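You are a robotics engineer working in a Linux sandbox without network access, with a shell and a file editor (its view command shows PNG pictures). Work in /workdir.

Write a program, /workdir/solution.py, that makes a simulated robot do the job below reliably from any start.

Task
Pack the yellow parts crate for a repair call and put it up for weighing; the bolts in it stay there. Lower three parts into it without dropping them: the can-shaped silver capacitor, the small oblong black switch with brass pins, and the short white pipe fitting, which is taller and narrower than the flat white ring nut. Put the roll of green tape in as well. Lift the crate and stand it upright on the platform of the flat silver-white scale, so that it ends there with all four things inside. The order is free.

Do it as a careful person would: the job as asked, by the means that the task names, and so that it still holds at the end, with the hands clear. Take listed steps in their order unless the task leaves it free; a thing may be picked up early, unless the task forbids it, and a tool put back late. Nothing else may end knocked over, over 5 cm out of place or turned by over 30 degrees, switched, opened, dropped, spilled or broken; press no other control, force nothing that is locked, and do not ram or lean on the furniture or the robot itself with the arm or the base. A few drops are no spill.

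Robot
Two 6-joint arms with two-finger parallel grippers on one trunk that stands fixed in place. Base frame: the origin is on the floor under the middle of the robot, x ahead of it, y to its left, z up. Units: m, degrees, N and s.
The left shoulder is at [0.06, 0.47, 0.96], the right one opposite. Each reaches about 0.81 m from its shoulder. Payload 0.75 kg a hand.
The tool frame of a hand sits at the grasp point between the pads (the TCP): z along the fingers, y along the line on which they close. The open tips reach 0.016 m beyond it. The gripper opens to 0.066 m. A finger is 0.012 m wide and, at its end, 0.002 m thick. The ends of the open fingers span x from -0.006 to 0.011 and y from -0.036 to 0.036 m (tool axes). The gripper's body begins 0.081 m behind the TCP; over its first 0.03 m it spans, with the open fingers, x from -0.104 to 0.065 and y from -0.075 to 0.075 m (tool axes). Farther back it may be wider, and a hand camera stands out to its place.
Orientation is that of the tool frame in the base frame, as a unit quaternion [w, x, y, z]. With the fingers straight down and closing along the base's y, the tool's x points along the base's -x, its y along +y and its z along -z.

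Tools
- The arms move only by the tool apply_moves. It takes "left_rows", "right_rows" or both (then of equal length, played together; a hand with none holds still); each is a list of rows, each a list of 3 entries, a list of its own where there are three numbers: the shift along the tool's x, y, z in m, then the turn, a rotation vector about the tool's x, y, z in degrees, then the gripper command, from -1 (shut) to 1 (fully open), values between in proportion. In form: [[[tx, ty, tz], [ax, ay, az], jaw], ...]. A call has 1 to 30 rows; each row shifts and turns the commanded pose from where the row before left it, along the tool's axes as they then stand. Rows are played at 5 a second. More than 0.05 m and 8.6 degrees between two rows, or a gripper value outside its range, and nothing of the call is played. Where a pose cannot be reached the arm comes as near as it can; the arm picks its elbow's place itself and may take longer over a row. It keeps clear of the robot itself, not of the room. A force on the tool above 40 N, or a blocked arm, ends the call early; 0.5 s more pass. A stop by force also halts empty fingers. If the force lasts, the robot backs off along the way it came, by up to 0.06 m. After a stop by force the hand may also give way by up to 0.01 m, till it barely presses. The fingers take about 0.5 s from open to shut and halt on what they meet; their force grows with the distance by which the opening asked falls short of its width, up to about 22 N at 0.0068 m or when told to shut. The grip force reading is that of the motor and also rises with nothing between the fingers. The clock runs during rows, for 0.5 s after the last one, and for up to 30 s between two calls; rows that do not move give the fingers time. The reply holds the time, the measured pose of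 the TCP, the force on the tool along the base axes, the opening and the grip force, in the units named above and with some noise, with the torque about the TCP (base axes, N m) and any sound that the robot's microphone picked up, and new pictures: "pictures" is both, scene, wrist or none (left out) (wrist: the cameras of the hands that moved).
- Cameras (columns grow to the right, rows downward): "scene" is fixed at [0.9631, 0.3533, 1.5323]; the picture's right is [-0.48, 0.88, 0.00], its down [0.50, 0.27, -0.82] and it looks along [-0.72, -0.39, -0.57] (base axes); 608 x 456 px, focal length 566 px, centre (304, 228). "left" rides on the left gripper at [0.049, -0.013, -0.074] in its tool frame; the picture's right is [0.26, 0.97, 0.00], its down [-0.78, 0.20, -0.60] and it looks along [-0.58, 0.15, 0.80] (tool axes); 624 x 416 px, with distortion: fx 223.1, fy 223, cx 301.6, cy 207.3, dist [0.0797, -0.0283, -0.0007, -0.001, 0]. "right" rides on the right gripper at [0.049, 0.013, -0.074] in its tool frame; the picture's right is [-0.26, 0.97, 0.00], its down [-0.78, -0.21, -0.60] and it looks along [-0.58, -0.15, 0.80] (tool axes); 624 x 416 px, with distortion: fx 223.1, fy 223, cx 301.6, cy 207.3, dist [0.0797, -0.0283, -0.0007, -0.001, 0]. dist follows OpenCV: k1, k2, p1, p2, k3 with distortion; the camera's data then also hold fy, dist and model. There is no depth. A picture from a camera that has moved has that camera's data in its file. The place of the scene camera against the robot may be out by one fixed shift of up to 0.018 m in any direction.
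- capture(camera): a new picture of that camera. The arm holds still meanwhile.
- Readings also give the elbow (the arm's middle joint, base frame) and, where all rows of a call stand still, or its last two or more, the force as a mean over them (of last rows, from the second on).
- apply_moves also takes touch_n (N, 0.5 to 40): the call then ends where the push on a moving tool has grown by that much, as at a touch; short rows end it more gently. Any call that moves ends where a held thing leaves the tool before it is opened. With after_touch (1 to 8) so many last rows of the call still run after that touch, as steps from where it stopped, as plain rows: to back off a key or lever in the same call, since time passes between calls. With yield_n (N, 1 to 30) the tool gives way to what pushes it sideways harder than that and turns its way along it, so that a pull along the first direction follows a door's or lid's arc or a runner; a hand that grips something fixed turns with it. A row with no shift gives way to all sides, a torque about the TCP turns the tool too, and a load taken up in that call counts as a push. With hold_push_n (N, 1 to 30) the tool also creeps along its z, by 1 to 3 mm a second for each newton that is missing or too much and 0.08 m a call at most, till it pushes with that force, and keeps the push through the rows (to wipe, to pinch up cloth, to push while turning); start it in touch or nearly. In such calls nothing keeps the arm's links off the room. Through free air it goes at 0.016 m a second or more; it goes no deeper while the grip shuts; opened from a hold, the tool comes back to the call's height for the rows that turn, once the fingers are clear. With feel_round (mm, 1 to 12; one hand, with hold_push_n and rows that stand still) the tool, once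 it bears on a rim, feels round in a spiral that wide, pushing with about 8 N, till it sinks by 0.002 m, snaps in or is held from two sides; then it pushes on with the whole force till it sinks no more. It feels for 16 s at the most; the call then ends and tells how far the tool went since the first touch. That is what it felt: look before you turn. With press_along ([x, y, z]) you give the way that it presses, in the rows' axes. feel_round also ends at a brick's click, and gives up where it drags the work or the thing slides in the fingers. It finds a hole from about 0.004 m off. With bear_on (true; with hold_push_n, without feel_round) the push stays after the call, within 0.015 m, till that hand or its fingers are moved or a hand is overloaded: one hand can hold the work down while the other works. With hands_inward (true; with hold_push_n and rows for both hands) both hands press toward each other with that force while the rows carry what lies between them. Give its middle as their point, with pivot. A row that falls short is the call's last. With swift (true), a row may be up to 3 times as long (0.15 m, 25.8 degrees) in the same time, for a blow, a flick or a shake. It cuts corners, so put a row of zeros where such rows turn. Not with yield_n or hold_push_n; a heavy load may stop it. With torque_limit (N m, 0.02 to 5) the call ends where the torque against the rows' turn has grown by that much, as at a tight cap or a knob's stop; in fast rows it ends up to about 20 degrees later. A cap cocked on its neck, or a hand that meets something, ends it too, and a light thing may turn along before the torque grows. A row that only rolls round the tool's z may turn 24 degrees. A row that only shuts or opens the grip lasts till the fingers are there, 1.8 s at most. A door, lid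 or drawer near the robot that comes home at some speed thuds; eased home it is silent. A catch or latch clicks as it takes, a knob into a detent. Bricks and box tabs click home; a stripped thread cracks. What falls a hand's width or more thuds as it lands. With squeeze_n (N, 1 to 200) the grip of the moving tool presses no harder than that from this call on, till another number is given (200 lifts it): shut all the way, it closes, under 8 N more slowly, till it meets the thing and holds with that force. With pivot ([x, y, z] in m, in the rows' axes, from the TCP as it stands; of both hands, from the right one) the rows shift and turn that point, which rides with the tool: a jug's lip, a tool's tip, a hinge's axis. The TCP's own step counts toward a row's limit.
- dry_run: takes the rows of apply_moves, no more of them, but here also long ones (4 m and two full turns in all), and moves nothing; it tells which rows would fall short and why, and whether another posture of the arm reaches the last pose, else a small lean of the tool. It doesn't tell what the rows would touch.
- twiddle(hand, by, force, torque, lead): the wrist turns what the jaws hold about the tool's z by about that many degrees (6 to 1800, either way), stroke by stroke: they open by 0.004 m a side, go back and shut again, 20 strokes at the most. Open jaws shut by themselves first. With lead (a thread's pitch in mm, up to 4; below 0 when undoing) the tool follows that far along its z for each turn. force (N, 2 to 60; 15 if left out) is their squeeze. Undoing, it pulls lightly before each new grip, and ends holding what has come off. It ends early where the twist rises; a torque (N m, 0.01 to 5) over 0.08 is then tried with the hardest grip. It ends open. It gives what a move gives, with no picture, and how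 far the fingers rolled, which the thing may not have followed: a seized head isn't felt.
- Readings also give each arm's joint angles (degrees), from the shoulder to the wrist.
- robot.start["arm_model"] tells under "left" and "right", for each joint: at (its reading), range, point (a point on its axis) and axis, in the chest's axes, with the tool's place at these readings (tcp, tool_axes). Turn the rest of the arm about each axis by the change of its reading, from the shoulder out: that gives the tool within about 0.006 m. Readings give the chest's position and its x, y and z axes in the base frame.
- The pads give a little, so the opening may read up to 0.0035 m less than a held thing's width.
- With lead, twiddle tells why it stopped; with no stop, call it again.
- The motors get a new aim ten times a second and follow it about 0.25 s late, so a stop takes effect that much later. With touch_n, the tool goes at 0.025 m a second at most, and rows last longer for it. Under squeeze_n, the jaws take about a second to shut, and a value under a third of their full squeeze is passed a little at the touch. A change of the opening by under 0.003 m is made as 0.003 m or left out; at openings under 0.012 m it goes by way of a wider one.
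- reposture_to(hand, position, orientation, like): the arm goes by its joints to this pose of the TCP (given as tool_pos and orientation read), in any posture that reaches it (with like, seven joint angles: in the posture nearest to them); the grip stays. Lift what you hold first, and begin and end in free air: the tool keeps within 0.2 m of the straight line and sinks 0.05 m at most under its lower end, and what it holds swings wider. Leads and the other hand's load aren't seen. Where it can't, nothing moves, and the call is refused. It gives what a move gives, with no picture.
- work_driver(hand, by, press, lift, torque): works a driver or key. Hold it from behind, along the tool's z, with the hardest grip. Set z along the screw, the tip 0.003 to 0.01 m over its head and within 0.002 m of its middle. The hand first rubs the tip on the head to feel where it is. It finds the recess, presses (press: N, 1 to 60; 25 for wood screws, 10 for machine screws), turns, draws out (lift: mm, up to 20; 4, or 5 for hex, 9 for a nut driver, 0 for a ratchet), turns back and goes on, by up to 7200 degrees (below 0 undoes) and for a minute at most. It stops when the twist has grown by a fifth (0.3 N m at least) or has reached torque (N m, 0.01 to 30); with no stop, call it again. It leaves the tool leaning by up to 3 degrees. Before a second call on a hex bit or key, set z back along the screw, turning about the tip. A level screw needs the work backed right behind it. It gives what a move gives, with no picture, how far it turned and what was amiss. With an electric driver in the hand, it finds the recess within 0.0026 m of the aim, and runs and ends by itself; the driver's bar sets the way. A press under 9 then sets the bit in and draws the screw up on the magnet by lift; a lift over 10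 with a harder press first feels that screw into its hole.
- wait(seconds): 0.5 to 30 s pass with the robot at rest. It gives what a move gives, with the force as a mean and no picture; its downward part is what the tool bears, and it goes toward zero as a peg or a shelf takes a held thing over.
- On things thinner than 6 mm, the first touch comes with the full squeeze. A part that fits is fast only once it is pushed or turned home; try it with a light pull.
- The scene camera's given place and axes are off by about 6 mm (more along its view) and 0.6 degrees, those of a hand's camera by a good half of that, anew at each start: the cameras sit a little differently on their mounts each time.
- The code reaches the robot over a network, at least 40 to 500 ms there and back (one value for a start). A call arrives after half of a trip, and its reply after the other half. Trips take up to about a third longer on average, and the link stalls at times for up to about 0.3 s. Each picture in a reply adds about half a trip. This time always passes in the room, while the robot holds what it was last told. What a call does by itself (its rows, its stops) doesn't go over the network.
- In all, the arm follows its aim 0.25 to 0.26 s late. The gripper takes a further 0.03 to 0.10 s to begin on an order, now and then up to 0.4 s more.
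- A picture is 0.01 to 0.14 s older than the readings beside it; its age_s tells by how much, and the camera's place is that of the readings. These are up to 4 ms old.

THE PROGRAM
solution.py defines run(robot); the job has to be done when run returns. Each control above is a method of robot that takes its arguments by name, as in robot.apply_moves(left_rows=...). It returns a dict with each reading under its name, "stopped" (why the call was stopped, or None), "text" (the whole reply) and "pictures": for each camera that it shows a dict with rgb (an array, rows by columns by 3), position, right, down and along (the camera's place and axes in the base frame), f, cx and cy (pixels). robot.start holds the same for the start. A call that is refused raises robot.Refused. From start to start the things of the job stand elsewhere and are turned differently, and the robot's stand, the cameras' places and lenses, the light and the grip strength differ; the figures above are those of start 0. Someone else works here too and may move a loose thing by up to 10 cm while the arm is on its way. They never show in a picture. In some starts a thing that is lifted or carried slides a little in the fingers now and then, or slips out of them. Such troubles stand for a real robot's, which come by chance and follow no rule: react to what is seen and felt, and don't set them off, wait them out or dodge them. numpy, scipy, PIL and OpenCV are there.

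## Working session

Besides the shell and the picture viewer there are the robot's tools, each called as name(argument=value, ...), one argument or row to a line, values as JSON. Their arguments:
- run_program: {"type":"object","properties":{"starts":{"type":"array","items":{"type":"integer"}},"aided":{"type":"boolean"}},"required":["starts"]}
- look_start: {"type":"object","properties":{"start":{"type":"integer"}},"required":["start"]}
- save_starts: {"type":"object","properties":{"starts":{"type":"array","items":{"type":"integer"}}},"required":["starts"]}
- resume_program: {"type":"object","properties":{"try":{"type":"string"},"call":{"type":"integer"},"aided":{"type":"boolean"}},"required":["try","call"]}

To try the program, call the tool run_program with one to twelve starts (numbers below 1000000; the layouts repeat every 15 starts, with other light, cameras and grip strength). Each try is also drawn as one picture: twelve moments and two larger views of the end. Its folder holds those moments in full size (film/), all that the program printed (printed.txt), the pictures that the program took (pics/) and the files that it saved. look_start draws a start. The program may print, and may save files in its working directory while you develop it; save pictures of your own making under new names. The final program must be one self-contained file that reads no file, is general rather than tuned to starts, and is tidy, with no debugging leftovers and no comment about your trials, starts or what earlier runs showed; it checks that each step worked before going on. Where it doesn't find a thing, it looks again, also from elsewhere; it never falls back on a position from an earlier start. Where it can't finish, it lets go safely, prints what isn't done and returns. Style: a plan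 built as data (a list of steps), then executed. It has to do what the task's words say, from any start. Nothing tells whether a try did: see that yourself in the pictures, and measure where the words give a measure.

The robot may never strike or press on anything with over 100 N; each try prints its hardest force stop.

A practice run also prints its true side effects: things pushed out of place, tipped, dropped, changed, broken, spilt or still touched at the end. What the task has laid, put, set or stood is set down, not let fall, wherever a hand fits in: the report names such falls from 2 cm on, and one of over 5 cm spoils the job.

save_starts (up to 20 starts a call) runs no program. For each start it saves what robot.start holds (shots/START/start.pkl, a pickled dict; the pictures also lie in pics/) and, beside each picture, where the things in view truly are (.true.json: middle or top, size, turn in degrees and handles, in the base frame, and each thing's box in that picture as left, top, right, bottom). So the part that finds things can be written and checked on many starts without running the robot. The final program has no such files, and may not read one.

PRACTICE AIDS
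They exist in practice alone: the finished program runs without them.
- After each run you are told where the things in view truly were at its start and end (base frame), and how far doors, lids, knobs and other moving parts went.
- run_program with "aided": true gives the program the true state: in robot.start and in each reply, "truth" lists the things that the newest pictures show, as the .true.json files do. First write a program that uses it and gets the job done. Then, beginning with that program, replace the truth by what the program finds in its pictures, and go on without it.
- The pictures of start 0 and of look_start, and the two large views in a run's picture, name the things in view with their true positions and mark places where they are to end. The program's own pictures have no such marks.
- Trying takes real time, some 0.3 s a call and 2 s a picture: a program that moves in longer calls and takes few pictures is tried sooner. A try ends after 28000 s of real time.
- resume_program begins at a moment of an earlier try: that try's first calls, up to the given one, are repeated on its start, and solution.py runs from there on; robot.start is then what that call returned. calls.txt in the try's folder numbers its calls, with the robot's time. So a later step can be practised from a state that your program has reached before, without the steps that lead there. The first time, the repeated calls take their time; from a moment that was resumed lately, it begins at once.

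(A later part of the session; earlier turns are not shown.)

```bash
cd /workdir; cat src/10_view.py src/20_arm.py
```

```text
# ---------------------------------------------------------------------------------------------
# Finding shapes in pictures
# ---------------------------------------------------------------------------------------------

HALF_TURN = frame(rotation=spin(z=180))
# How loosely a pose is known: three shifts and three turns.
FIXED, RESTING, LEVEL = np.zeros(6), (0.006, 0.006, 0, 0, 0, 3), (0.02, 0.02, 0, 0, 0, 15)
HELD, TUMBLED = (0.004, 0.004, 0.004, 6, 6, 6), (0.01, 0.01, 0.008, 8, 8, 10)
SWAYING = (0.008, 0.008, 0.002, 5, 5, 5)
# How far a fit looks for the edges in each of its rounds, in pixels.
CLOSELY, WIDELY = (6, 4, 3, 3), (24, 16, 10, 6, 4, 3)


def sample(image, pixels):
    """The image's values at an array of pixels of two dimensions; 0 outside it."""
    pixels = np.clip(pixels, -1e4, 1e4).astype(np.float32)
    return cv2.remap(image, pixels[..., 0], pixels[..., 1], cv2.INTER_LINEAR)


def camera_pose(picture):
    axes = np.c_[picture["right"], picture["down"], picture["along"]]
    return frame(picture["position"], Rotation.from_matrix(axes).as_matrix())


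@dataclass
class Match:
    """A shape fitted to a picture."""
    shape: Shape
    pose: np.ndarray
    correction: tuple = (0,) * 6   # the change to the camera's pose that goes with it
    support: float = 0.0           # the share of the visible edge samples that lie on an edge in the picture
    visible: float = 0.0           # the share of the edge samples that are in sight
    marked: bool = False           # whether the shape's marks show

    def good(self, support=0.6, visible=0.5):
        return self.marked and self.support >= support and self.visible >= visible

    def lowest(self, holder):
        """The height of the shape's lowest point, if its pose is given in the holder's frame."""
        return carry(holder @ self.pose, self.shape.hull.corners)[:, 2].min()

    @property
    def quality(self):
        return self.marked + self.support * self.visible ** 0.5


class View:
    """One picture without its lens distortion.

    `error` is how far the camera is known to be from its given pose (three shifts, three turns about
    the pivot); it is shared with later pictures of that camera.  `doubt` is how wrong that may still be.
    `askew` is how the camera sits on its mount, in its own axes.
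    """

    def __init__(self, picture, pivot, error, doubt, askew=np.eye(4)):
        self.given, self.given_pivot = camera_pose(picture) @ askew, frame(pivot)
        self.error, self.doubt = error, np.array(doubt, float)
        self.correct(np.zeros(6))
        self.f, self.centre = picture["f"], np.array([picture["cx"], picture["cy"]]) - 0.5
        self.rgb = picture["rgb"].astype(np.float32)
        self.clear = np.ones(self.rgb.shape[:2], np.float32)
        self.blinds = []
        if "dist" in picture:
            wanted = np.array([[self.f, 0, self.centre[0]], [0, self.f, self.centre[1]], [0, 0, 1]])
            lens = wanted.copy()
            lens[1, 1] = picture["fy"]
            maps = cv2.initUndistortRectifyMap(lens, np.array(picture["dist"]), None, wanted,
                                               self.clear.shape[::-1], cv2.CV_32FC1)
            self.rgb = cv2.remap(self.rgb, *maps, cv2.INTER_CUBIC, borderMode=cv2.BORDER_REPLICATE)
            self.clear = cv2.remap(self.clear, *maps, cv2.INTER_NEAREST)
        self.tones = tones_of(self.rgb)

    def correct(self, change):
        self.error += change
        pivot = nudged(self.given_pivot, self.error)
        self.pose, self.pivot = pivot @ inverse(self.given_pivot) @ self.given, pivot[:3, 3]

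    def pixels(self, points, pose=np.eye(4)):
        """Where points, given in the frame of the pose, lie in the picture."""
        seen = carry(inverse(self.pose) @ pose, points)
        return self.centre + self.f * seen[..., :2] / np.maximum(seen[..., 2:], 1e-4)

    def rays(self, pixels):
        flat = (np.asarray(pixels, float) - self.centre) / self.f
        return np.concatenate([flat, np.ones_like(flat[..., :1])], -1) @ self.pose[:3, :3].T

    def eye_in(self, pose):
        return carry(inverse(pose), self.pose[:3, 3])

    def silhouette(self, solids, pose, margin=0):
        """Roughly the pixels that show these solids, and a margin round them."""
        height, width = self.clear.shape
        coarse = np.dstack(np.meshgrid(np.arange(1, width, 3), np.arange(1, height, 3)))
        rays = self.rays(coarse).reshape(-1, 3) @ pose[:3, :3]
        hit = np.any([np.isfinite(solid.crossing(self.eye_in(pose), rays)) for solid in solids], 0)
        hit = hit.reshape(coarse.shape[:2]).astype(np.uint8)
        hit = cv2.resize(hit, (width, height), interpolation=cv2.INTER_NEAREST)
        return cv2.dilate(hit, np.ones((2 * margin + 1,) * 2, np.uint8))

    def cover(self, solids, pose, margin):
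        """Leave out the pixels that show these solids."""
        self.clear[self.silhouette(solids, pose, margin) > 0] = 0

    def expect_white(self, solids, pose):
        self.tones = tones_of(self.rgb, self.silhouette(solids, pose, 5))

    def behind(self, blinds):
        """The same view, with these solids, each with its pose, hiding what lies behind them."""
        view = copy(self)
        view.blinds = self.blinds + blinds
        return view

    def in_sight(self, points, pose):
        """Which points lie in the clear part of the picture and not behind one of the blinds."""
        seen = sample(self.clear, self.pixels(points, pose)[None])[0] > 0.99
        for solid, place in self.blinds:
            eye = self.eye_in(place)
            seen &= solid.crossing(eye, carry(inverse(place) @ pose, points) - eye) > 1
        return seen

    def normals(self, points, outward, pose):
        """The edges' outward normals in the picture."""
        pixels = self.pixels(points, pose)
        along = unit(self.pixels(points + 1e-4 * unit(np.cross(outward, points - self.eye_in(pose))), pose) - pixels)
        normals = along[:, ::-1] * [1, -1]
        return normals * np.sign(np.sum(normals * (self.pixels(points + 1e-4 * outward, pose) - pixels), 1))[:, None]

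    def marks_show(self, shape, pose):
        def tones_at(points):
            return sample(self.tones, self.pixels(points, pose)[None])[0, self.in_sight(points, pose)]

        return all(mark.shows(tones_at) for mark in shape.marks)

    def measure(self, shape, pose, reach):
        """Look for the shape's edges within so many pixels of where the pose puts them.

        Gives the edge points that were found, their pixels and normals, how many were in sight and
        how many there are.
        """
        points, outward, tones, signs = shape.seen_from(self.eye_in(pose))
        pixels, normals = self.pixels(points, pose), self.normals(points, outward, pose)
        offsets = np.arange(-reach - 2.0, reach + 3.0)
        lines = pixels[:, None] + normals[:, None] * offsets[:, None]
        across = (normals[:, ::-1] * [1, -1])[:, None]
        rows = np.arange(len(points))
        values = sum(sample(self.tones, lines + k * across) for k in (-1, 0, 1))[rows, :, tones] / 3
        clear = sample(self.clear, lines) > 0.99
        drop = (values[:, :-2] - values[:, 2:]) * (clear[:, :-2] & clear[:, 2:])
        drop = np.where(signs[:, None] == 0, np.abs(drop), drop * signs[:, None])
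        best = 1 + np.argmax(drop[:, 1:-1] * (1 - 0.4 * (offsets[2:-2] / reach) ** 2), 1)
        before, peak, after = (drop[rows, best + k] for k in (-1, 0, 1))
        offset = offsets[best + 1] + np.clip((before - after) / 2 / np.minimum(before - 2 * peak + after, -1e-4), -1, 1)
        visible = self.in_sight(points, pose) & clear[:, reach + 1:reach + 4].all(1)
        targets = pixels + normals * offset[:, None]
        sideways = (sample(self.tones, targets[:, None] + across) - sample(self.tones, targets[:, None] - across))
        found = visible & (peak > 0.2) & (np.abs(sideways[rows, 0, tones]) < 0.6 * peak)
        return points[found], targets[found], normals[found], int(visible.sum()), len(points)

    def fit(self, shape, pose, looseness, reaches=CLOSELY):
        """Move the shape (by about `looseness`) and the camera (by about its doubt) till the edges agree."""
        spread, state, pivot = np.r_[self.doubt, looseness], np.zeros(12), frame(self.pivot)

        def apparent():
            change = state * spread
            return pivot @ inverse(nudged(pivot, change[:6])) @ nudged(pose, change[6:])

        for reach in reaches:
            points, targets, normals, visible, total = self.measure(shape, apparent(), reach)
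            noise = max(0.7, reach / 5)
            for _ in range(3 if len(points) > 5 else 0):
                now = apparent()
                pixels, world = self.pixels(points, now), carry(now, points)
                misses = np.sum((pixels - targets) * normals, 1)
                slope = np.c_[self.f * normals, -np.sum((pixels - self.centre) * normals, 1)] @ self.pose[:3, :3].T
                slope /= ((world - self.pose[:3, 3]) @ self.pose[:3, 2])[:, None]
                jacobian = spread * np.c_[-slope, -np.radians(np.cross(world - self.pivot, slope)),
                                          slope, np.radians(np.cross(world - now[:3, 3], slope))]
                weights = min(1, 40 / len(points)) / (noise ** 2 + misses ** 2)
                state -= np.linalg.solve(jacobian.T @ (jacobian * weights[:, None]) + np.eye(12),
                                         jacobian.T @ (weights * misses) + state)
        now, change = apparent(), state * spread
        misses = np.sum((self.pixels(points, now) - targets) * normals, 1)
        tolerance = max(1.2, 0.001 * self.f / np.linalg.norm(self.eye_in(now)))
        return Match(shape, nudged(pose, change[6:]), change[:6], np.sum(np.abs(misses) < tolerance) / max(visible, 1),
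                     visible / total, self.marks_show(shape, now))

    def refit(self, shape, pose, looseness, near=CLOSELY, far=WIDELY):
        """The fit that keeps near the pose, unless one that looks farther is clearly better."""
        near, far = (self.fit(shape, pose, looseness, reaches) for reaches in (near, far))
        return far if far.support > near.support + 0.1 else near

    def search(self, shape, area, z, looseness=LEVEL, count=12):
        """Matches of the shape, standing at height z anywhere in the area (x from, to, y from, to)."""
        extent = max(shape.size[:2])
        step = 0.006 if extent > 0.06 else 0.003
        yaws = np.arange(0, max(shape.yaw_range, 1), 6 if extent > 0.06 else 15)
        slopes = {}
        guesses = []
        xs, ys = np.arange(area[0], area[1], step), np.arange(area[2], area[3], step)
        for tile_xs in np.array_split(xs, 1 + int(np.ptp(xs) / 0.125)):
            for tile_ys in np.array_split(ys, 1 + int(np.ptp(ys) / 0.125)):
                spots = np.stack(np.meshgrid(tile_xs, tile_ys, [z]), -1).reshape(-1, 3)
                if extent < 0.06:
                    spots = spots[self.in_sight(spots + [0, 0, shape.size[2]], np.eye(4))]
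                if len(spots):
                    middle = spots.mean(0)
                    blur = max(1, round(0.6 * step * self.f / np.linalg.norm(middle - self.pose[:3, 3])))
                    if blur not in slopes:
                        slopes[blur] = self.slopes(blur)
                    for yaw in yaws:
                        scores = self.agreement(shape, frame(middle, spin(z=yaw)), spots - middle, slopes[blur])
                        guesses.append((scores.max(), *spots[scores.argmax()], yaw))
        chosen = []
        for _, x, y, _, yaw in sorted(guesses, reverse=True):
            if len(chosen) < count and all(np.hypot(x - u, y - v) > extent / 2 or abs(wrapped(yaw - w)) > 100
                                           for u, v, w in chosen):
                chosen.append((x, y, yaw))
        matches = [self.fit(shape, standing(x, y, yaw, z), looseness) for x, y, yaw in chosen]
        if matches and shape.yaw_range == 360:
            matches.append(self.fit(shape, max(matches, key=lambda match: match.quality).pose @ HALF_TURN, looseness))
        return matches

    def slopes(self, blur):
        """The direction in which each tone falls, shortened where it hardly does; indexed tone, row, column."""
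        smooth = cv2.GaussianBlur(self.tones, (0, 0), blur)
        falls = -np.stack(np.gradient(smooth, axis=(1, 0)), -1) * blur
        falls *= (self.clear[..., None] / (np.linalg.norm(falls, axis=-1) + 0.08))[..., None]
        return np.pad(np.moveaxis(falls, 2, 0), ((0, 0), (1, 1), (1, 1), (0, 0)))

    def agreement(self, shape, pose, shifts, slopes):
        """How well the shape's edges run along the picture's, for each shift of the pose."""
        points, outward, tones, signs = shape.seen_from(self.eye_in(pose))
        points, outward, tones, signs = (part[::max(1, len(signs) // 48)] for part in (points, outward, tones, signs))
        pixels = self.pixels(carry(pose, points) + shifts[:, None]) + 1.5
        pixels = np.clip(pixels, 0, np.array(slopes.shape[2:0:-1]) - 1).astype(int)
        falls = slopes[tones, pixels[..., 1], pixels[..., 0]]
        along = np.einsum("spi,pi->sp", falls, self.normals(points, outward, pose))
        return np.mean(np.where(signs == 0, along ** 2, signs * along * np.abs(along)), 1)


def best_of(matches, support=0.55, visible=0.5):
    good = [match for match in matches if match and match.good(support, visible)]
    return max(good, key=lambda match: match.quality, default=None)


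def best_match(view, shapes, area, levels=(BENCH_Z,), support=0.55, visible=0.5, looseness=LEVEL):
    """The best good match of one of the shapes in the area, or None."""
    return best_of([match for shape in shapes for z in levels for match in view.search(shape, area, z, looseness)],
                   support, visible)


# ---------------------------------------------------------------------------------------------
# The arms
# ---------------------------------------------------------------------------------------------

FULL_GAP, EMPTY_GAP = 0.066, 0.002
PAD = frame((0.0035, 0, 0.01))          # the point that grips, in the tool's frame
FINGER = [((-0.001, 0.0087), (0, 0.0015), 0.016), ((-0.0135, 0.0161), (0.0033, 0.0169), -0.02),   # sections: x, y, z
          ((-0.025, 0.024), (0.005, 0.032), -0.05), ((-0.025, 0.024), (0.006, 0.03), -0.081)]
UPPER_ARM, FOREARM, WRIST = 0.3059, 0.3, 0.1997
PLAY = np.array([0.18, 1.05, 0.35])     # by so much waist, shoulder and elbow trail their command either way
SAG = np.array([0.0, -0.6, 0.0])        # and by so much the command has to bear their weight
POINTING_DOWN = np.diag([-1.0, 1.0, -1.0])
HAND_BODY = [box((-0.02, 0.005), (-0.075, 0.075), (-0.081, -0.105)),
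             box((0.005, 0.03), (-0.075, 0.075), (-0.081, -0.1)),
             box((0.03, 0.067), (-0.028, 0.028), (-0.073, -0.1)),
             box((-0.04, 0.04), (-0.04, 0.04), (-0.135, -0.23)),
             *([(x, y, z) for x, z in profile for y in (-0.025, 0.025)] for profile in (
                 ((-0.02, -0.098), (-0.04, -0.098), (-0.064, -0.122), (-0.02, -0.135)),
                 ((-0.064, -0.122), (-0.103, -0.102), (-0.114, -0.124), (-0.075, -0.145))))]


class Trouble(Exception):
    """A step did not go as planned."""


class Lost(Trouble):
    """A thing is not to be seen from anywhere."""


def fingers(gap, sections=FINGER, spacing=0.011):
    return [Solid(*(box(xs, side * (gap / 2 + np.array(ys)), [z]) for xs, ys, z in sections), spacing=spacing)
            for side in (1, -1)]


def points_of(solids):
    return np.vstack([np.vstack([solid.corners, solid.points]) for solid in solids])


BODY_POINTS = points_of(Solid(corners, spacing=0.011) for corners in HAND_BODY)


def hand_points(gap):
    return np.vstack([points_of(fingers(gap)), BODY_POINTS])


def tool_axes(yaw=0.0, forward=0.0, aside=0.0):
    """Fingers down and closing along y, then tipped toward +y and toward +x, then turned by the yaw."""
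    return spin(z=yaw) @ spin(y=np.negative(forward)) @ spin(x=aside) @ POINTING_DOWN


class Arm:
    """One arm: its readings, how far they are off, and what it holds."""

    def __init__(self, name, start):
        self.name, self.side = name, 1 if name == "left" else -1
        self.shoulder = np.add(start["chest position"], start["arm_model"][name]["point"][1])
        self.rest = frame((0.3, 0.54 * self.side, 1.1), tool_axes())
        self.error, self.play = np.zeros(6), np.zeros(3)
        self.opening = self.release = FULL_GAP
        self.load = None   # a Match in the tool's frame
        self.note(start)
        self.askew = self.mounting(start["pictures"][name])

    def mounting(self, picture):
        """How the camera sits askew on the hand, told from where the fingertips show."""
        roots = fingers(self.gap, [((-0.015, 0.0175), (0.002, 0.018), -0.019), FINGER[2]])
        tips = Shape((0.02, 0.05, 0.02), 0, [Outline(fingers(self.gap, FINGER[:2], 0.0012), DARK, hidden_by=roots)])
        view = View(picture, self.read[:3, 3], np.zeros(6), FIXED)
        match = view.fit(tips, self.read, (0.0035, 0.0035, 0.0035, 0.35, 0.35, 0.35), (30, *WIDELY))
        trace('mount', match, self.read, view)
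        return inverse(view.pose) @ self.read @ inverse(match.pose) @ view.pose if match.good() else np.eye(4)

    def note(self, reply):
        rotation = Rotation.from_quat(np.roll(reply[f"{self.name}_orientation"], -1))
        self.read = frame(reply[f"{self.name}_tool_pos"], rotation.as_matrix())
        self.gap, self.elbow = reply[f"{self.name}_finger_gap"], np.array(reply[f"{self.name}_elbow"])

    @property
    def pose(self):
        return nudged(self.read, self.error)

    @property
    def jaw(self):
        return 2 * self.opening / FULL_GAP - 1

    def points(self):
        """The hand and what it holds, in the tool's frame."""
        held = [carry(self.load.pose, points_of([self.load.shape.hull]))] if self.load else []
        return np.vstack([hand_points(self.gap), *held])

    def blinds(self):
        """Rough solids for the upper arm, the forearm and the hand."""
        girth, wrist = box(*[(-0.035, 0.035)] * 3), carry(self.pose, (0, 0, -WRIST))
        limbs = [Solid(self.elbow + girth, end + girth, spacing=1) for end in (self.shoulder, wrist)]
        return [*((limb, np.eye(4)) for limb in limbs), (Solid(self.points(), spacing=1), self.pose)]

    def joints(self, poses):
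        """The angles of waist, shoulder and elbow for tool poses as read, and the wrist's distance."""
        x, y, z = np.moveaxis(poses[..., :3, 3] - WRIST * poses[..., :3, 2] - self.shoulder, -1, 0)
        distance = np.sqrt(x ** 2 + y ** 2 + z ** 2)
        bend = np.arccos(np.minimum(distance / (UPPER_ARM + FOREARM), 1))
        return np.degrees([np.arctan2(y, x), np.arctan2(np.hypot(x, y), z) - bend, 2 * bend]), distance

    def overreach(self, poses):
        """How far the poses lie beyond what the arm reaches, in metres; below 0 within."""
        poses = nudged(poses, -self.error)
        (waist, shoulder, elbow), distance = self.joints(poses)
        forearm = spin(z=waist) @ spin(y=shoulder + elbow)
        wrist = np.swapaxes(forearm, -1, -2) @ poses[..., :3, :3]
        pitch = np.degrees(np.arccos(np.clip(wrist[..., 2, 2], -1, 1)))
        roll = np.degrees(np.arctan2(wrist[..., 2, 1], -wrist[..., 2, 0]))
        return np.max([distance - 0.598, 0.24 - distance, (pitch - 122) * 0.002, (12 - pitch) * 0.002,
                       (np.abs(roll) - 160) * 0.002], 0)

    def command_for(self, pose):
        """The command under which the arm, with its joints' friction and sag, comes to read this pose."""
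        (waist, shoulder, _), _ = self.joints(pose)
        axis, lag = spin(z=waist)[:, 1], SAG + self.play
        elbow = self.shoulder + spin(*axis * shoulder)[:, 2] * UPPER_ARM
        for point, turn in ((elbow, axis * lag[2]), (self.shoulder, axis * lag[1]), (self.shoulder, (0, 0, lag[0]))):
            pose = frame(point, spin(*turn)) @ frame(-point) @ pose
        return pose

    def rows(self, poses):
        rows, command, angles = [], self.command_for(self.read), self.joints(self.read)[0]
        for pose in poses:
            pose = nudged(pose, -self.error)
            change = self.joints(pose)[0] - angles
            moving = np.abs(change) > 0.05
            angles, self.play = angles + change * moving, np.where(moving, PLAY * np.sign(change), self.play)
            step = inverse(command) @ self.command_for(pose)
            shift, turn = capped(step[:3, 3], 0.049), capped(turn_of(step), 8.5)
            command = command @ frame(shift, spin(*turn))
            rows.append([shift.tolist(), turn.tolist(), self.jaw])
        return rows


class Body:
    """The robot's two arms and its cameras."""

    def __init__(self, robot):
        self.robot = robot
        self.arms = [Arm(name, robot.start) for name in ("left", "right")]
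        self.scene_error = np.zeros(6)

    def play(self, rows):
        try:
            reply = self.robot.apply_moves(**{f"{arm.name}_rows": rows[arm] for arm in rows}, pictures="none")
        except self.robot.Refused as refusal:
            raise Trouble(str(refusal)) from refusal
        for arm in self.arms:
            arm.note(reply)
        if reply["stopped"]:
            for arm in rows:
                arm.play = np.zeros(3)
            raise Trouble(reply["stopped"])
        if any(arm.load and arm.gap < EMPTY_GAP for arm in rows):
            raise Trouble("the fingers are empty")

    def pause(self):
        reply = self.robot.wait(seconds=1)
        for arm in self.arms:
            arm.note(reply)

    def follow(self, paths, stride=0.028):
        """Take each arm through its poses, all in step, by at most a stride in a row."""
        fine = {arm: [arm.pose] for arm in paths}
        for goals in zip(*paths.values()):
            legs = [difference(goal, fine[arm][-1]) for arm, goal in zip(paths, goals)]
            count = int(np.ceil(max(max(np.linalg.norm(leg[:3]) / stride, np.linalg.norm(leg[3:]) / 5.5, 0.5)
                                    for leg in legs)))
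            for arm, leg in zip(paths, legs):
                fine[arm] += [nudged(fine[arm][-1], leg * k / count) for k in range(1, count + 1)]
        for first in range(1, max(map(len, fine.values())), 30):
            self.play({arm: arm.rows(fine[arm][first:first + 30]) for arm in paths})

    def settle(self, goals, tolerance=0.002):
        """Make up what the soft joints left undone."""
        for _ in range(3):
            misses = {arm: apart(goal, arm.pose) for arm, goal in goals.items()}
            if max(misses.values()) > tolerance:
                self.follow({arm: [goal] for arm, goal in goals.items() if misses[arm] > tolerance}, 0.01)
        if max(misses.values()) > 0.012:
            raise Trouble("the hand does not get where it should")

    def grip(self, arms, opening):
        for arm in arms:
            arm.opening = opening
        self.play({arm: [[[0, 0, 0], [0, 0, 0], arm.jaw]] for arm in arms})

    def look(self, arm, doubt=(0.004, 0.004, 0.004, 1, 1, 1)):
        picture = self.robot.capture(camera=arm.name)["pictures"][arm.name]
        arm.error[:3] *= 0.8   # what earlier postures showed holds only in part
        view = View(picture, arm.read[:3, 3], arm.error, doubt, arm.askew)
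        view.cover(fingers(arm.gap), arm.pose, 4)
        return view

    def overlook(self, doubt=FIXED):
        picture = self.robot.capture(camera="scene")["pictures"]["scene"]
        view = View(picture, picture["position"], self.scene_error, doubt)
        return view.behind([blind for arm in self.arms for blind in arm.blinds()])
```

```bash
cd /workdir; cat src/30_plan.py
```

```text
# ---------------------------------------------------------------------------------------------
# Choosing grasps, places and ways.  A cost of 1 weighs like a fall of one millimetre.
# ---------------------------------------------------------------------------------------------

SAFE_Z = BENCH_Z + 0.165   # above this nothing is in the way
STAND_OFF = frame((0, 0, -0.055))   # a grasp is aimed from this far back
HOPELESS = 90


def lack(room, wanted):
    """The cost of having less room than wanted; it grows steeply where none is left."""
    return 24 * np.maximum(1 - room / wanted, 0) ** 2 + HOPELESS * np.clip(1 - room / (0.25 * wanted), 0, None)


def room_of(poses, points, blocks):
    """The least distance from the points to the blocks, for each pose."""
    cloud = carry(poses.astype(np.float32), points.astype(np.float32))
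    return np.min([block.distance(cloud).min(1) for block in blocks], 0)


def strain(arm, poses):
    return lack(0.005 - arm.overreach(poses), 0.016)


def minimise(cost, samples, spread, rounds, brood=12):
    """A random search that scatters new samples ever closer round the best ones.  Gives the best and its cost."""
    random, costs = np.random.default_rng(0), cost(samples)
    for k in range(rounds):
        best = np.argsort(costs)[:8]
        fresh = np.repeat(samples[best], brood, 0)
        fresh += random.normal(size=fresh.shape) * spread * 0.75 ** k
        samples, costs = np.vstack([samples[best], fresh]), np.r_[costs[best], cost(fresh)]
    return samples[costs.argmin()], costs.min()


def way_out(arm, pose, points, blocks):
    """Poses that lead up from the pose to the safe height, within reach and clear of the blocks."""
    path, scale = [], np.array([0.004, 0.004, 0.003, 3.5, 3.5, 3.0])
    while carry(pose, points)[:, 2].min() < SAFE_Z and len(path) < 30:
        def cost(swerves):
            poses = nudged(pose, swerves + [0, 0, 0.012, 0, 0, 0])
            return (lack(room_of(poses, points, blocks), 0.016) + strain(arm, poses)
                    + 0.4 * np.sum((swerves / scale) ** 2, 1))

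        swerve = np.zeros((1, 6))
        swerve = minimise(cost, swerve, scale * [1, 1, 0, 1, 1, 1], 4 if cost(swerve) > 0.3 else 0, brood=8)[0]
        pose = nudged(pose, swerve + [0, 0, 0.012, 0, 0, 0])
        path.append(pose)
    return path


def way_across(arm, start, goal, points):
    """Poses from start to goal that keep to the safe height and lean as far as the reach needs."""
    leg = difference(goal, start)
    count = int(max(np.linalg.norm(leg[:3]) / 0.027, np.linalg.norm(leg[3:]) / 5.3)) + 1
    path = []
    for k in range(1, count):
        pose = between(start, goal, k / count)
        outward = unit(pose[:3, 3] - arm.shoulder)
        turns = np.arange(0, 40.0)[:, None] * np.r_[0, 0, 0, unit(np.cross(pose[:3, 2], outward))]
        poses = nudged(pose, turns)
        poses[:, 2, 3] += np.maximum(SAFE_Z - carry(poses, points)[..., 2].min(1), 0)
        path.append(poses[np.argmin(np.maximum(arm.overreach(poses), -0.003))])
    return path + [goal]


def vantage(arm, point):
    """A pose at the safe height, as upright as the reach allows, whose fingers point at the point."""
    forward, aside = box(np.arange(0, 56, 5.0), np.arange(-40, 41, 5.0), [0])[:, :2].T
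    axes = tool_axes(0, forward, aside)
    poses = frame(point + axes[..., 2] * (SAFE_Z + 0.025 - point[2]) / axes[:, 2:, 2], axes)
    return poses[np.argmin(20 * strain(arm, poses) + 2 * forward + np.abs(aside))]


def grasp_for(arm, thing, grip, forward, blocks):
    """The best tool pose for this grip and forward lean, and its cost."""
    yaws = np.arange(-180, 180, 10.0) if thing.shape.round else np.array([0, 180.0])
    yaw, aside = box(yaws, np.arange(-grip.lean, grip.lean + 1, 4.0), [0])[:, :2].T
    pads = frame(grip.point, tool_axes(0 if thing.shape.round else yaw, forward, aside))
    poses = thing.pose @ frame(rotation=spin(z=yaw * thing.shape.round)) @ pads @ inverse(PAD)
    points, cost = hand_points(grip.opening), 0.6 * np.abs(aside) + 0.02 * np.abs(wrapped(yaw + yaw_of(thing.pose)))
    for share in (0, 0.5, 1):
        there = poses @ between(np.eye(4), STAND_OFF, share)
        cost += (strain(arm, there) + lack(room_of(there, points, blocks), 0.02)) / 2
    cost += lack(carry(poses, points)[..., 2].min(1) - BENCH_Z + 0.001, 0.005)
    return poses[cost.argmin()], cost.min()


class Packing:
    """The inside of the crate as a place to put things."""

    CELL = 0.002
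    CELLS = box(np.arange(-0.07, 0.071, CELL), np.arange(-0.114, 0.115, CELL), [FLOOR_Z]).reshape(71, 115, 3)

    def __init__(self):
        self.pose = None
        self.things = {}   # Matches in the crate's frame
        self.bare = np.zeros(self.CELLS.shape[:2], bool)

    def walls(self):
        return [Block(self.pose @ frame(foot), size) for foot, size in CRATE_WALLS]

    def contents(self):
        return [thing.shape.block(self.pose @ thing.pose) for thing in self.things.values()]

    def divide(self):
        """A thin wall across the middle, which keeps two hands at the crate apart."""
        return Block(self.pose, (0.3, 0.004, 0.5))

    def spans(self, pose):
        return CRATE.block(self.pose).gaps(pose[:3, 3])[0] < 0

    def facing(self, pose):
        """The crate's pose, or that turned half round, whichever has its x away from the robot."""
        return pose if pose[0, 0] > 0 else pose @ HALF_TURN

    def orient(self, view):
        """Turn the crate's pose end for end if its silhouette then agrees better with what is yellow."""
        yellow = view.tones[..., YELLOW] > 0.8
        self.pose = min((self.pose, self.pose @ HALF_TURN),
                        key=lambda pose: np.sum(view.clear * (view.silhouette(CRATE.edges[0].solids, pose) != yellow)))

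    def note_floor(self, view):
        """Remember where the picture shows bare floor; the bolts show as narrow dark spots."""
        view = view.behind([block.blind() for block in self.contents()])
        seen = view.in_sight(self.CELLS.reshape(-1, 3), self.pose).reshape(self.bare.shape)
        green = sample(view.rgb, view.pixels(self.CELLS, self.pose))[..., 1]
        self.bare[seen] = (green > 0.88 * cv2.morphologyEx(green, cv2.MORPH_CLOSE, np.ones((9, 9), np.uint8)))[seen]

    def recognise(self, view, name):
        """The best match of the thing inside, however it lies, or None."""
        matches = [match for shape in SHAPES[name]
                   for match in view.search(shape, around(self.pose, 0.11), self.pose[2, 3] + BOLTS_Z, TUMBLED, 8)
                   if self.spans(match.pose)]
        matches = sorted(matches, key=lambda match: -match.quality)[:4]
        matches += [view.fit(match.shape, match.pose, TUMBLED, WIDELY[1:]) for match in matches]
        return best_of(matches, 0.4, 0.35)

    def bare_radius(self, places):
        radius = cv2.distanceTransform(np.pad(self.bare, 1).astype(np.uint8), cv2.DIST_L2, 5) * self.CELL
        return sample(radius, ((places - self.CELLS[0, 0, :2]) / self.CELL + 1)[None, :, ::-1])[0]

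    def place_for(self, arm, load, opening, wanted):
        """The best tool pose in which to let go of the load, near the wanted place if it can be, and its cost."""
        shape, walls, contents = load.shape, self.walls(), self.contents()
        wanted = np.array(wanted) * np.sign(self.pose[0, 0])
        hand, hull = hand_points(opening), points_of([shape.hull])
        square = wrapped(yaw_of(self.pose), 180) - yaw_of(inverse(load.pose) @ frame(rotation=POINTING_DOWN))

        def judged(samples):
            x, y, lift, tilt_x, tilt_y, yaw = samples.T
            poses = frame(carry(self.pose, np.c_[x, y, 0 * x]), spin(tilt_x, tilt_y) @ spin(z=square + yaw))
            bare = self.bare_radius(samples[:, :2])
            floor = self.pose[2, 3] + np.where(shape.tippy & (bare > shape.radius - 0.001), FLOOR_Z, BOLTS_Z)
            cloud = carry(poses, hull)
            rise, rest = floor - cloud[..., 2].min(1), floor
            middles = carry(poses, np.array([[0, 0, shape.size[2] / 2]]))[:, 0]
            for block in contents:
                top = block.pose[2, 3] + block.size[2]
                rise = np.maximum(rise, np.where(block.gaps(cloud)[0] < 0.004, top - cloud[..., 2], 0).max(1))
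                rest = np.where(block.gaps(middles)[0] < -0.01, np.maximum(rest, top), rest)
            rise += np.abs(lift)
            poses[:, 2, 3] += rise
            tools = poses @ inverse(load.pose)
            fall = middles[:, 2] + rise - rest - shape.size[2] / 2
            cost = (1000 * np.maximum(fall, 0) + 3000 * np.maximum(fall - 0.012, 0) + 500 * (rest - floor)
                    + 100 * np.linalg.norm(samples[:, :2] - wanted, axis=1)
                    + 400 * np.clip(np.abs(y - wanted[1]) - 0.04, 0, 0.05) + 0.1 * np.hypot(tilt_x, tilt_y)
                    + HOPELESS * ((np.abs(x) > 0.07) | (np.abs(y) > 0.11))
                    + lack(room_of(poses, hull, walls), 0.008) + lack(room_of(tools, hand, walls + contents), 0.013)
                    + lack(carry(tools, hand)[..., 2].min(1) - floor + 0.003, 0.005)
                    + strain(arm, tools) + strain(arm, shifted(tools, (0, 0, 0.03))) / 2)
            if shape.tippy:
                cost += (2 * np.hypot(tilt_x, tilt_y) + 1500 * np.clip(shape.radius + 0.005 - bare, 0, 0.012)
                         + 1000 * (rest - floor))
            return tools, cost

        limits = np.array([0.045, 0.09, 0.01, 0, 0, 45] if shape.tippy else [0.04, 0.085, 0.015, 30, 12, 45])
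        found = []
        for yaw, narrow in ((0, 0.2), (65, 1), (-65, 1)):
            samples = np.random.default_rng(1).uniform(-1, 1, (700, 6)) * limits * [1, 1, 1, 1, 1, narrow]
            found.append(minimise(lambda batch: judged(batch)[1], samples + [0, 0, 0, 0, 0, yaw],
                                  np.array([0.008, 0.012, 0.004, 5, 4, 8]), 9))
            if found[-1][1] < 12:
                break
        best, cost = min(found, key=lambda result: result[1])
        return judged(best[None])[0][0], cost


def pinch_for(arm, crate, goal, blocks):
    """The best tool pose for pinching the crate's near wall, from where it stands to the goal, and its cost."""
    along, lean = box(np.arange(0.04, 0.081, 0.005), np.arange(20, 56, 2.5), [0])[:, :2].T
    pads = frame(np.c_[0 * along - 0.0728, arm.side * along, 0 * along + 0.1], tool_axes(-90.0 * arm.side, lean))
    holds = pads @ inverse(PAD)
    poses, points = crate.facing(crate.pose) @ holds, hand_points(0.03)
    cost = (lack(room_of(poses, points, crate.walls()), 0.01) + lack(room_of(poses, points, blocks), 0.015)
            + strain(arm, poses) + strain(arm, shifted(crate.facing(goal), (0, 0, 0.03)) @ holds)
            + 0.1 * np.abs(lean - 35) + 100 * np.abs(along - 0.055))
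    return poses[cost.argmin()], cost.min()
```

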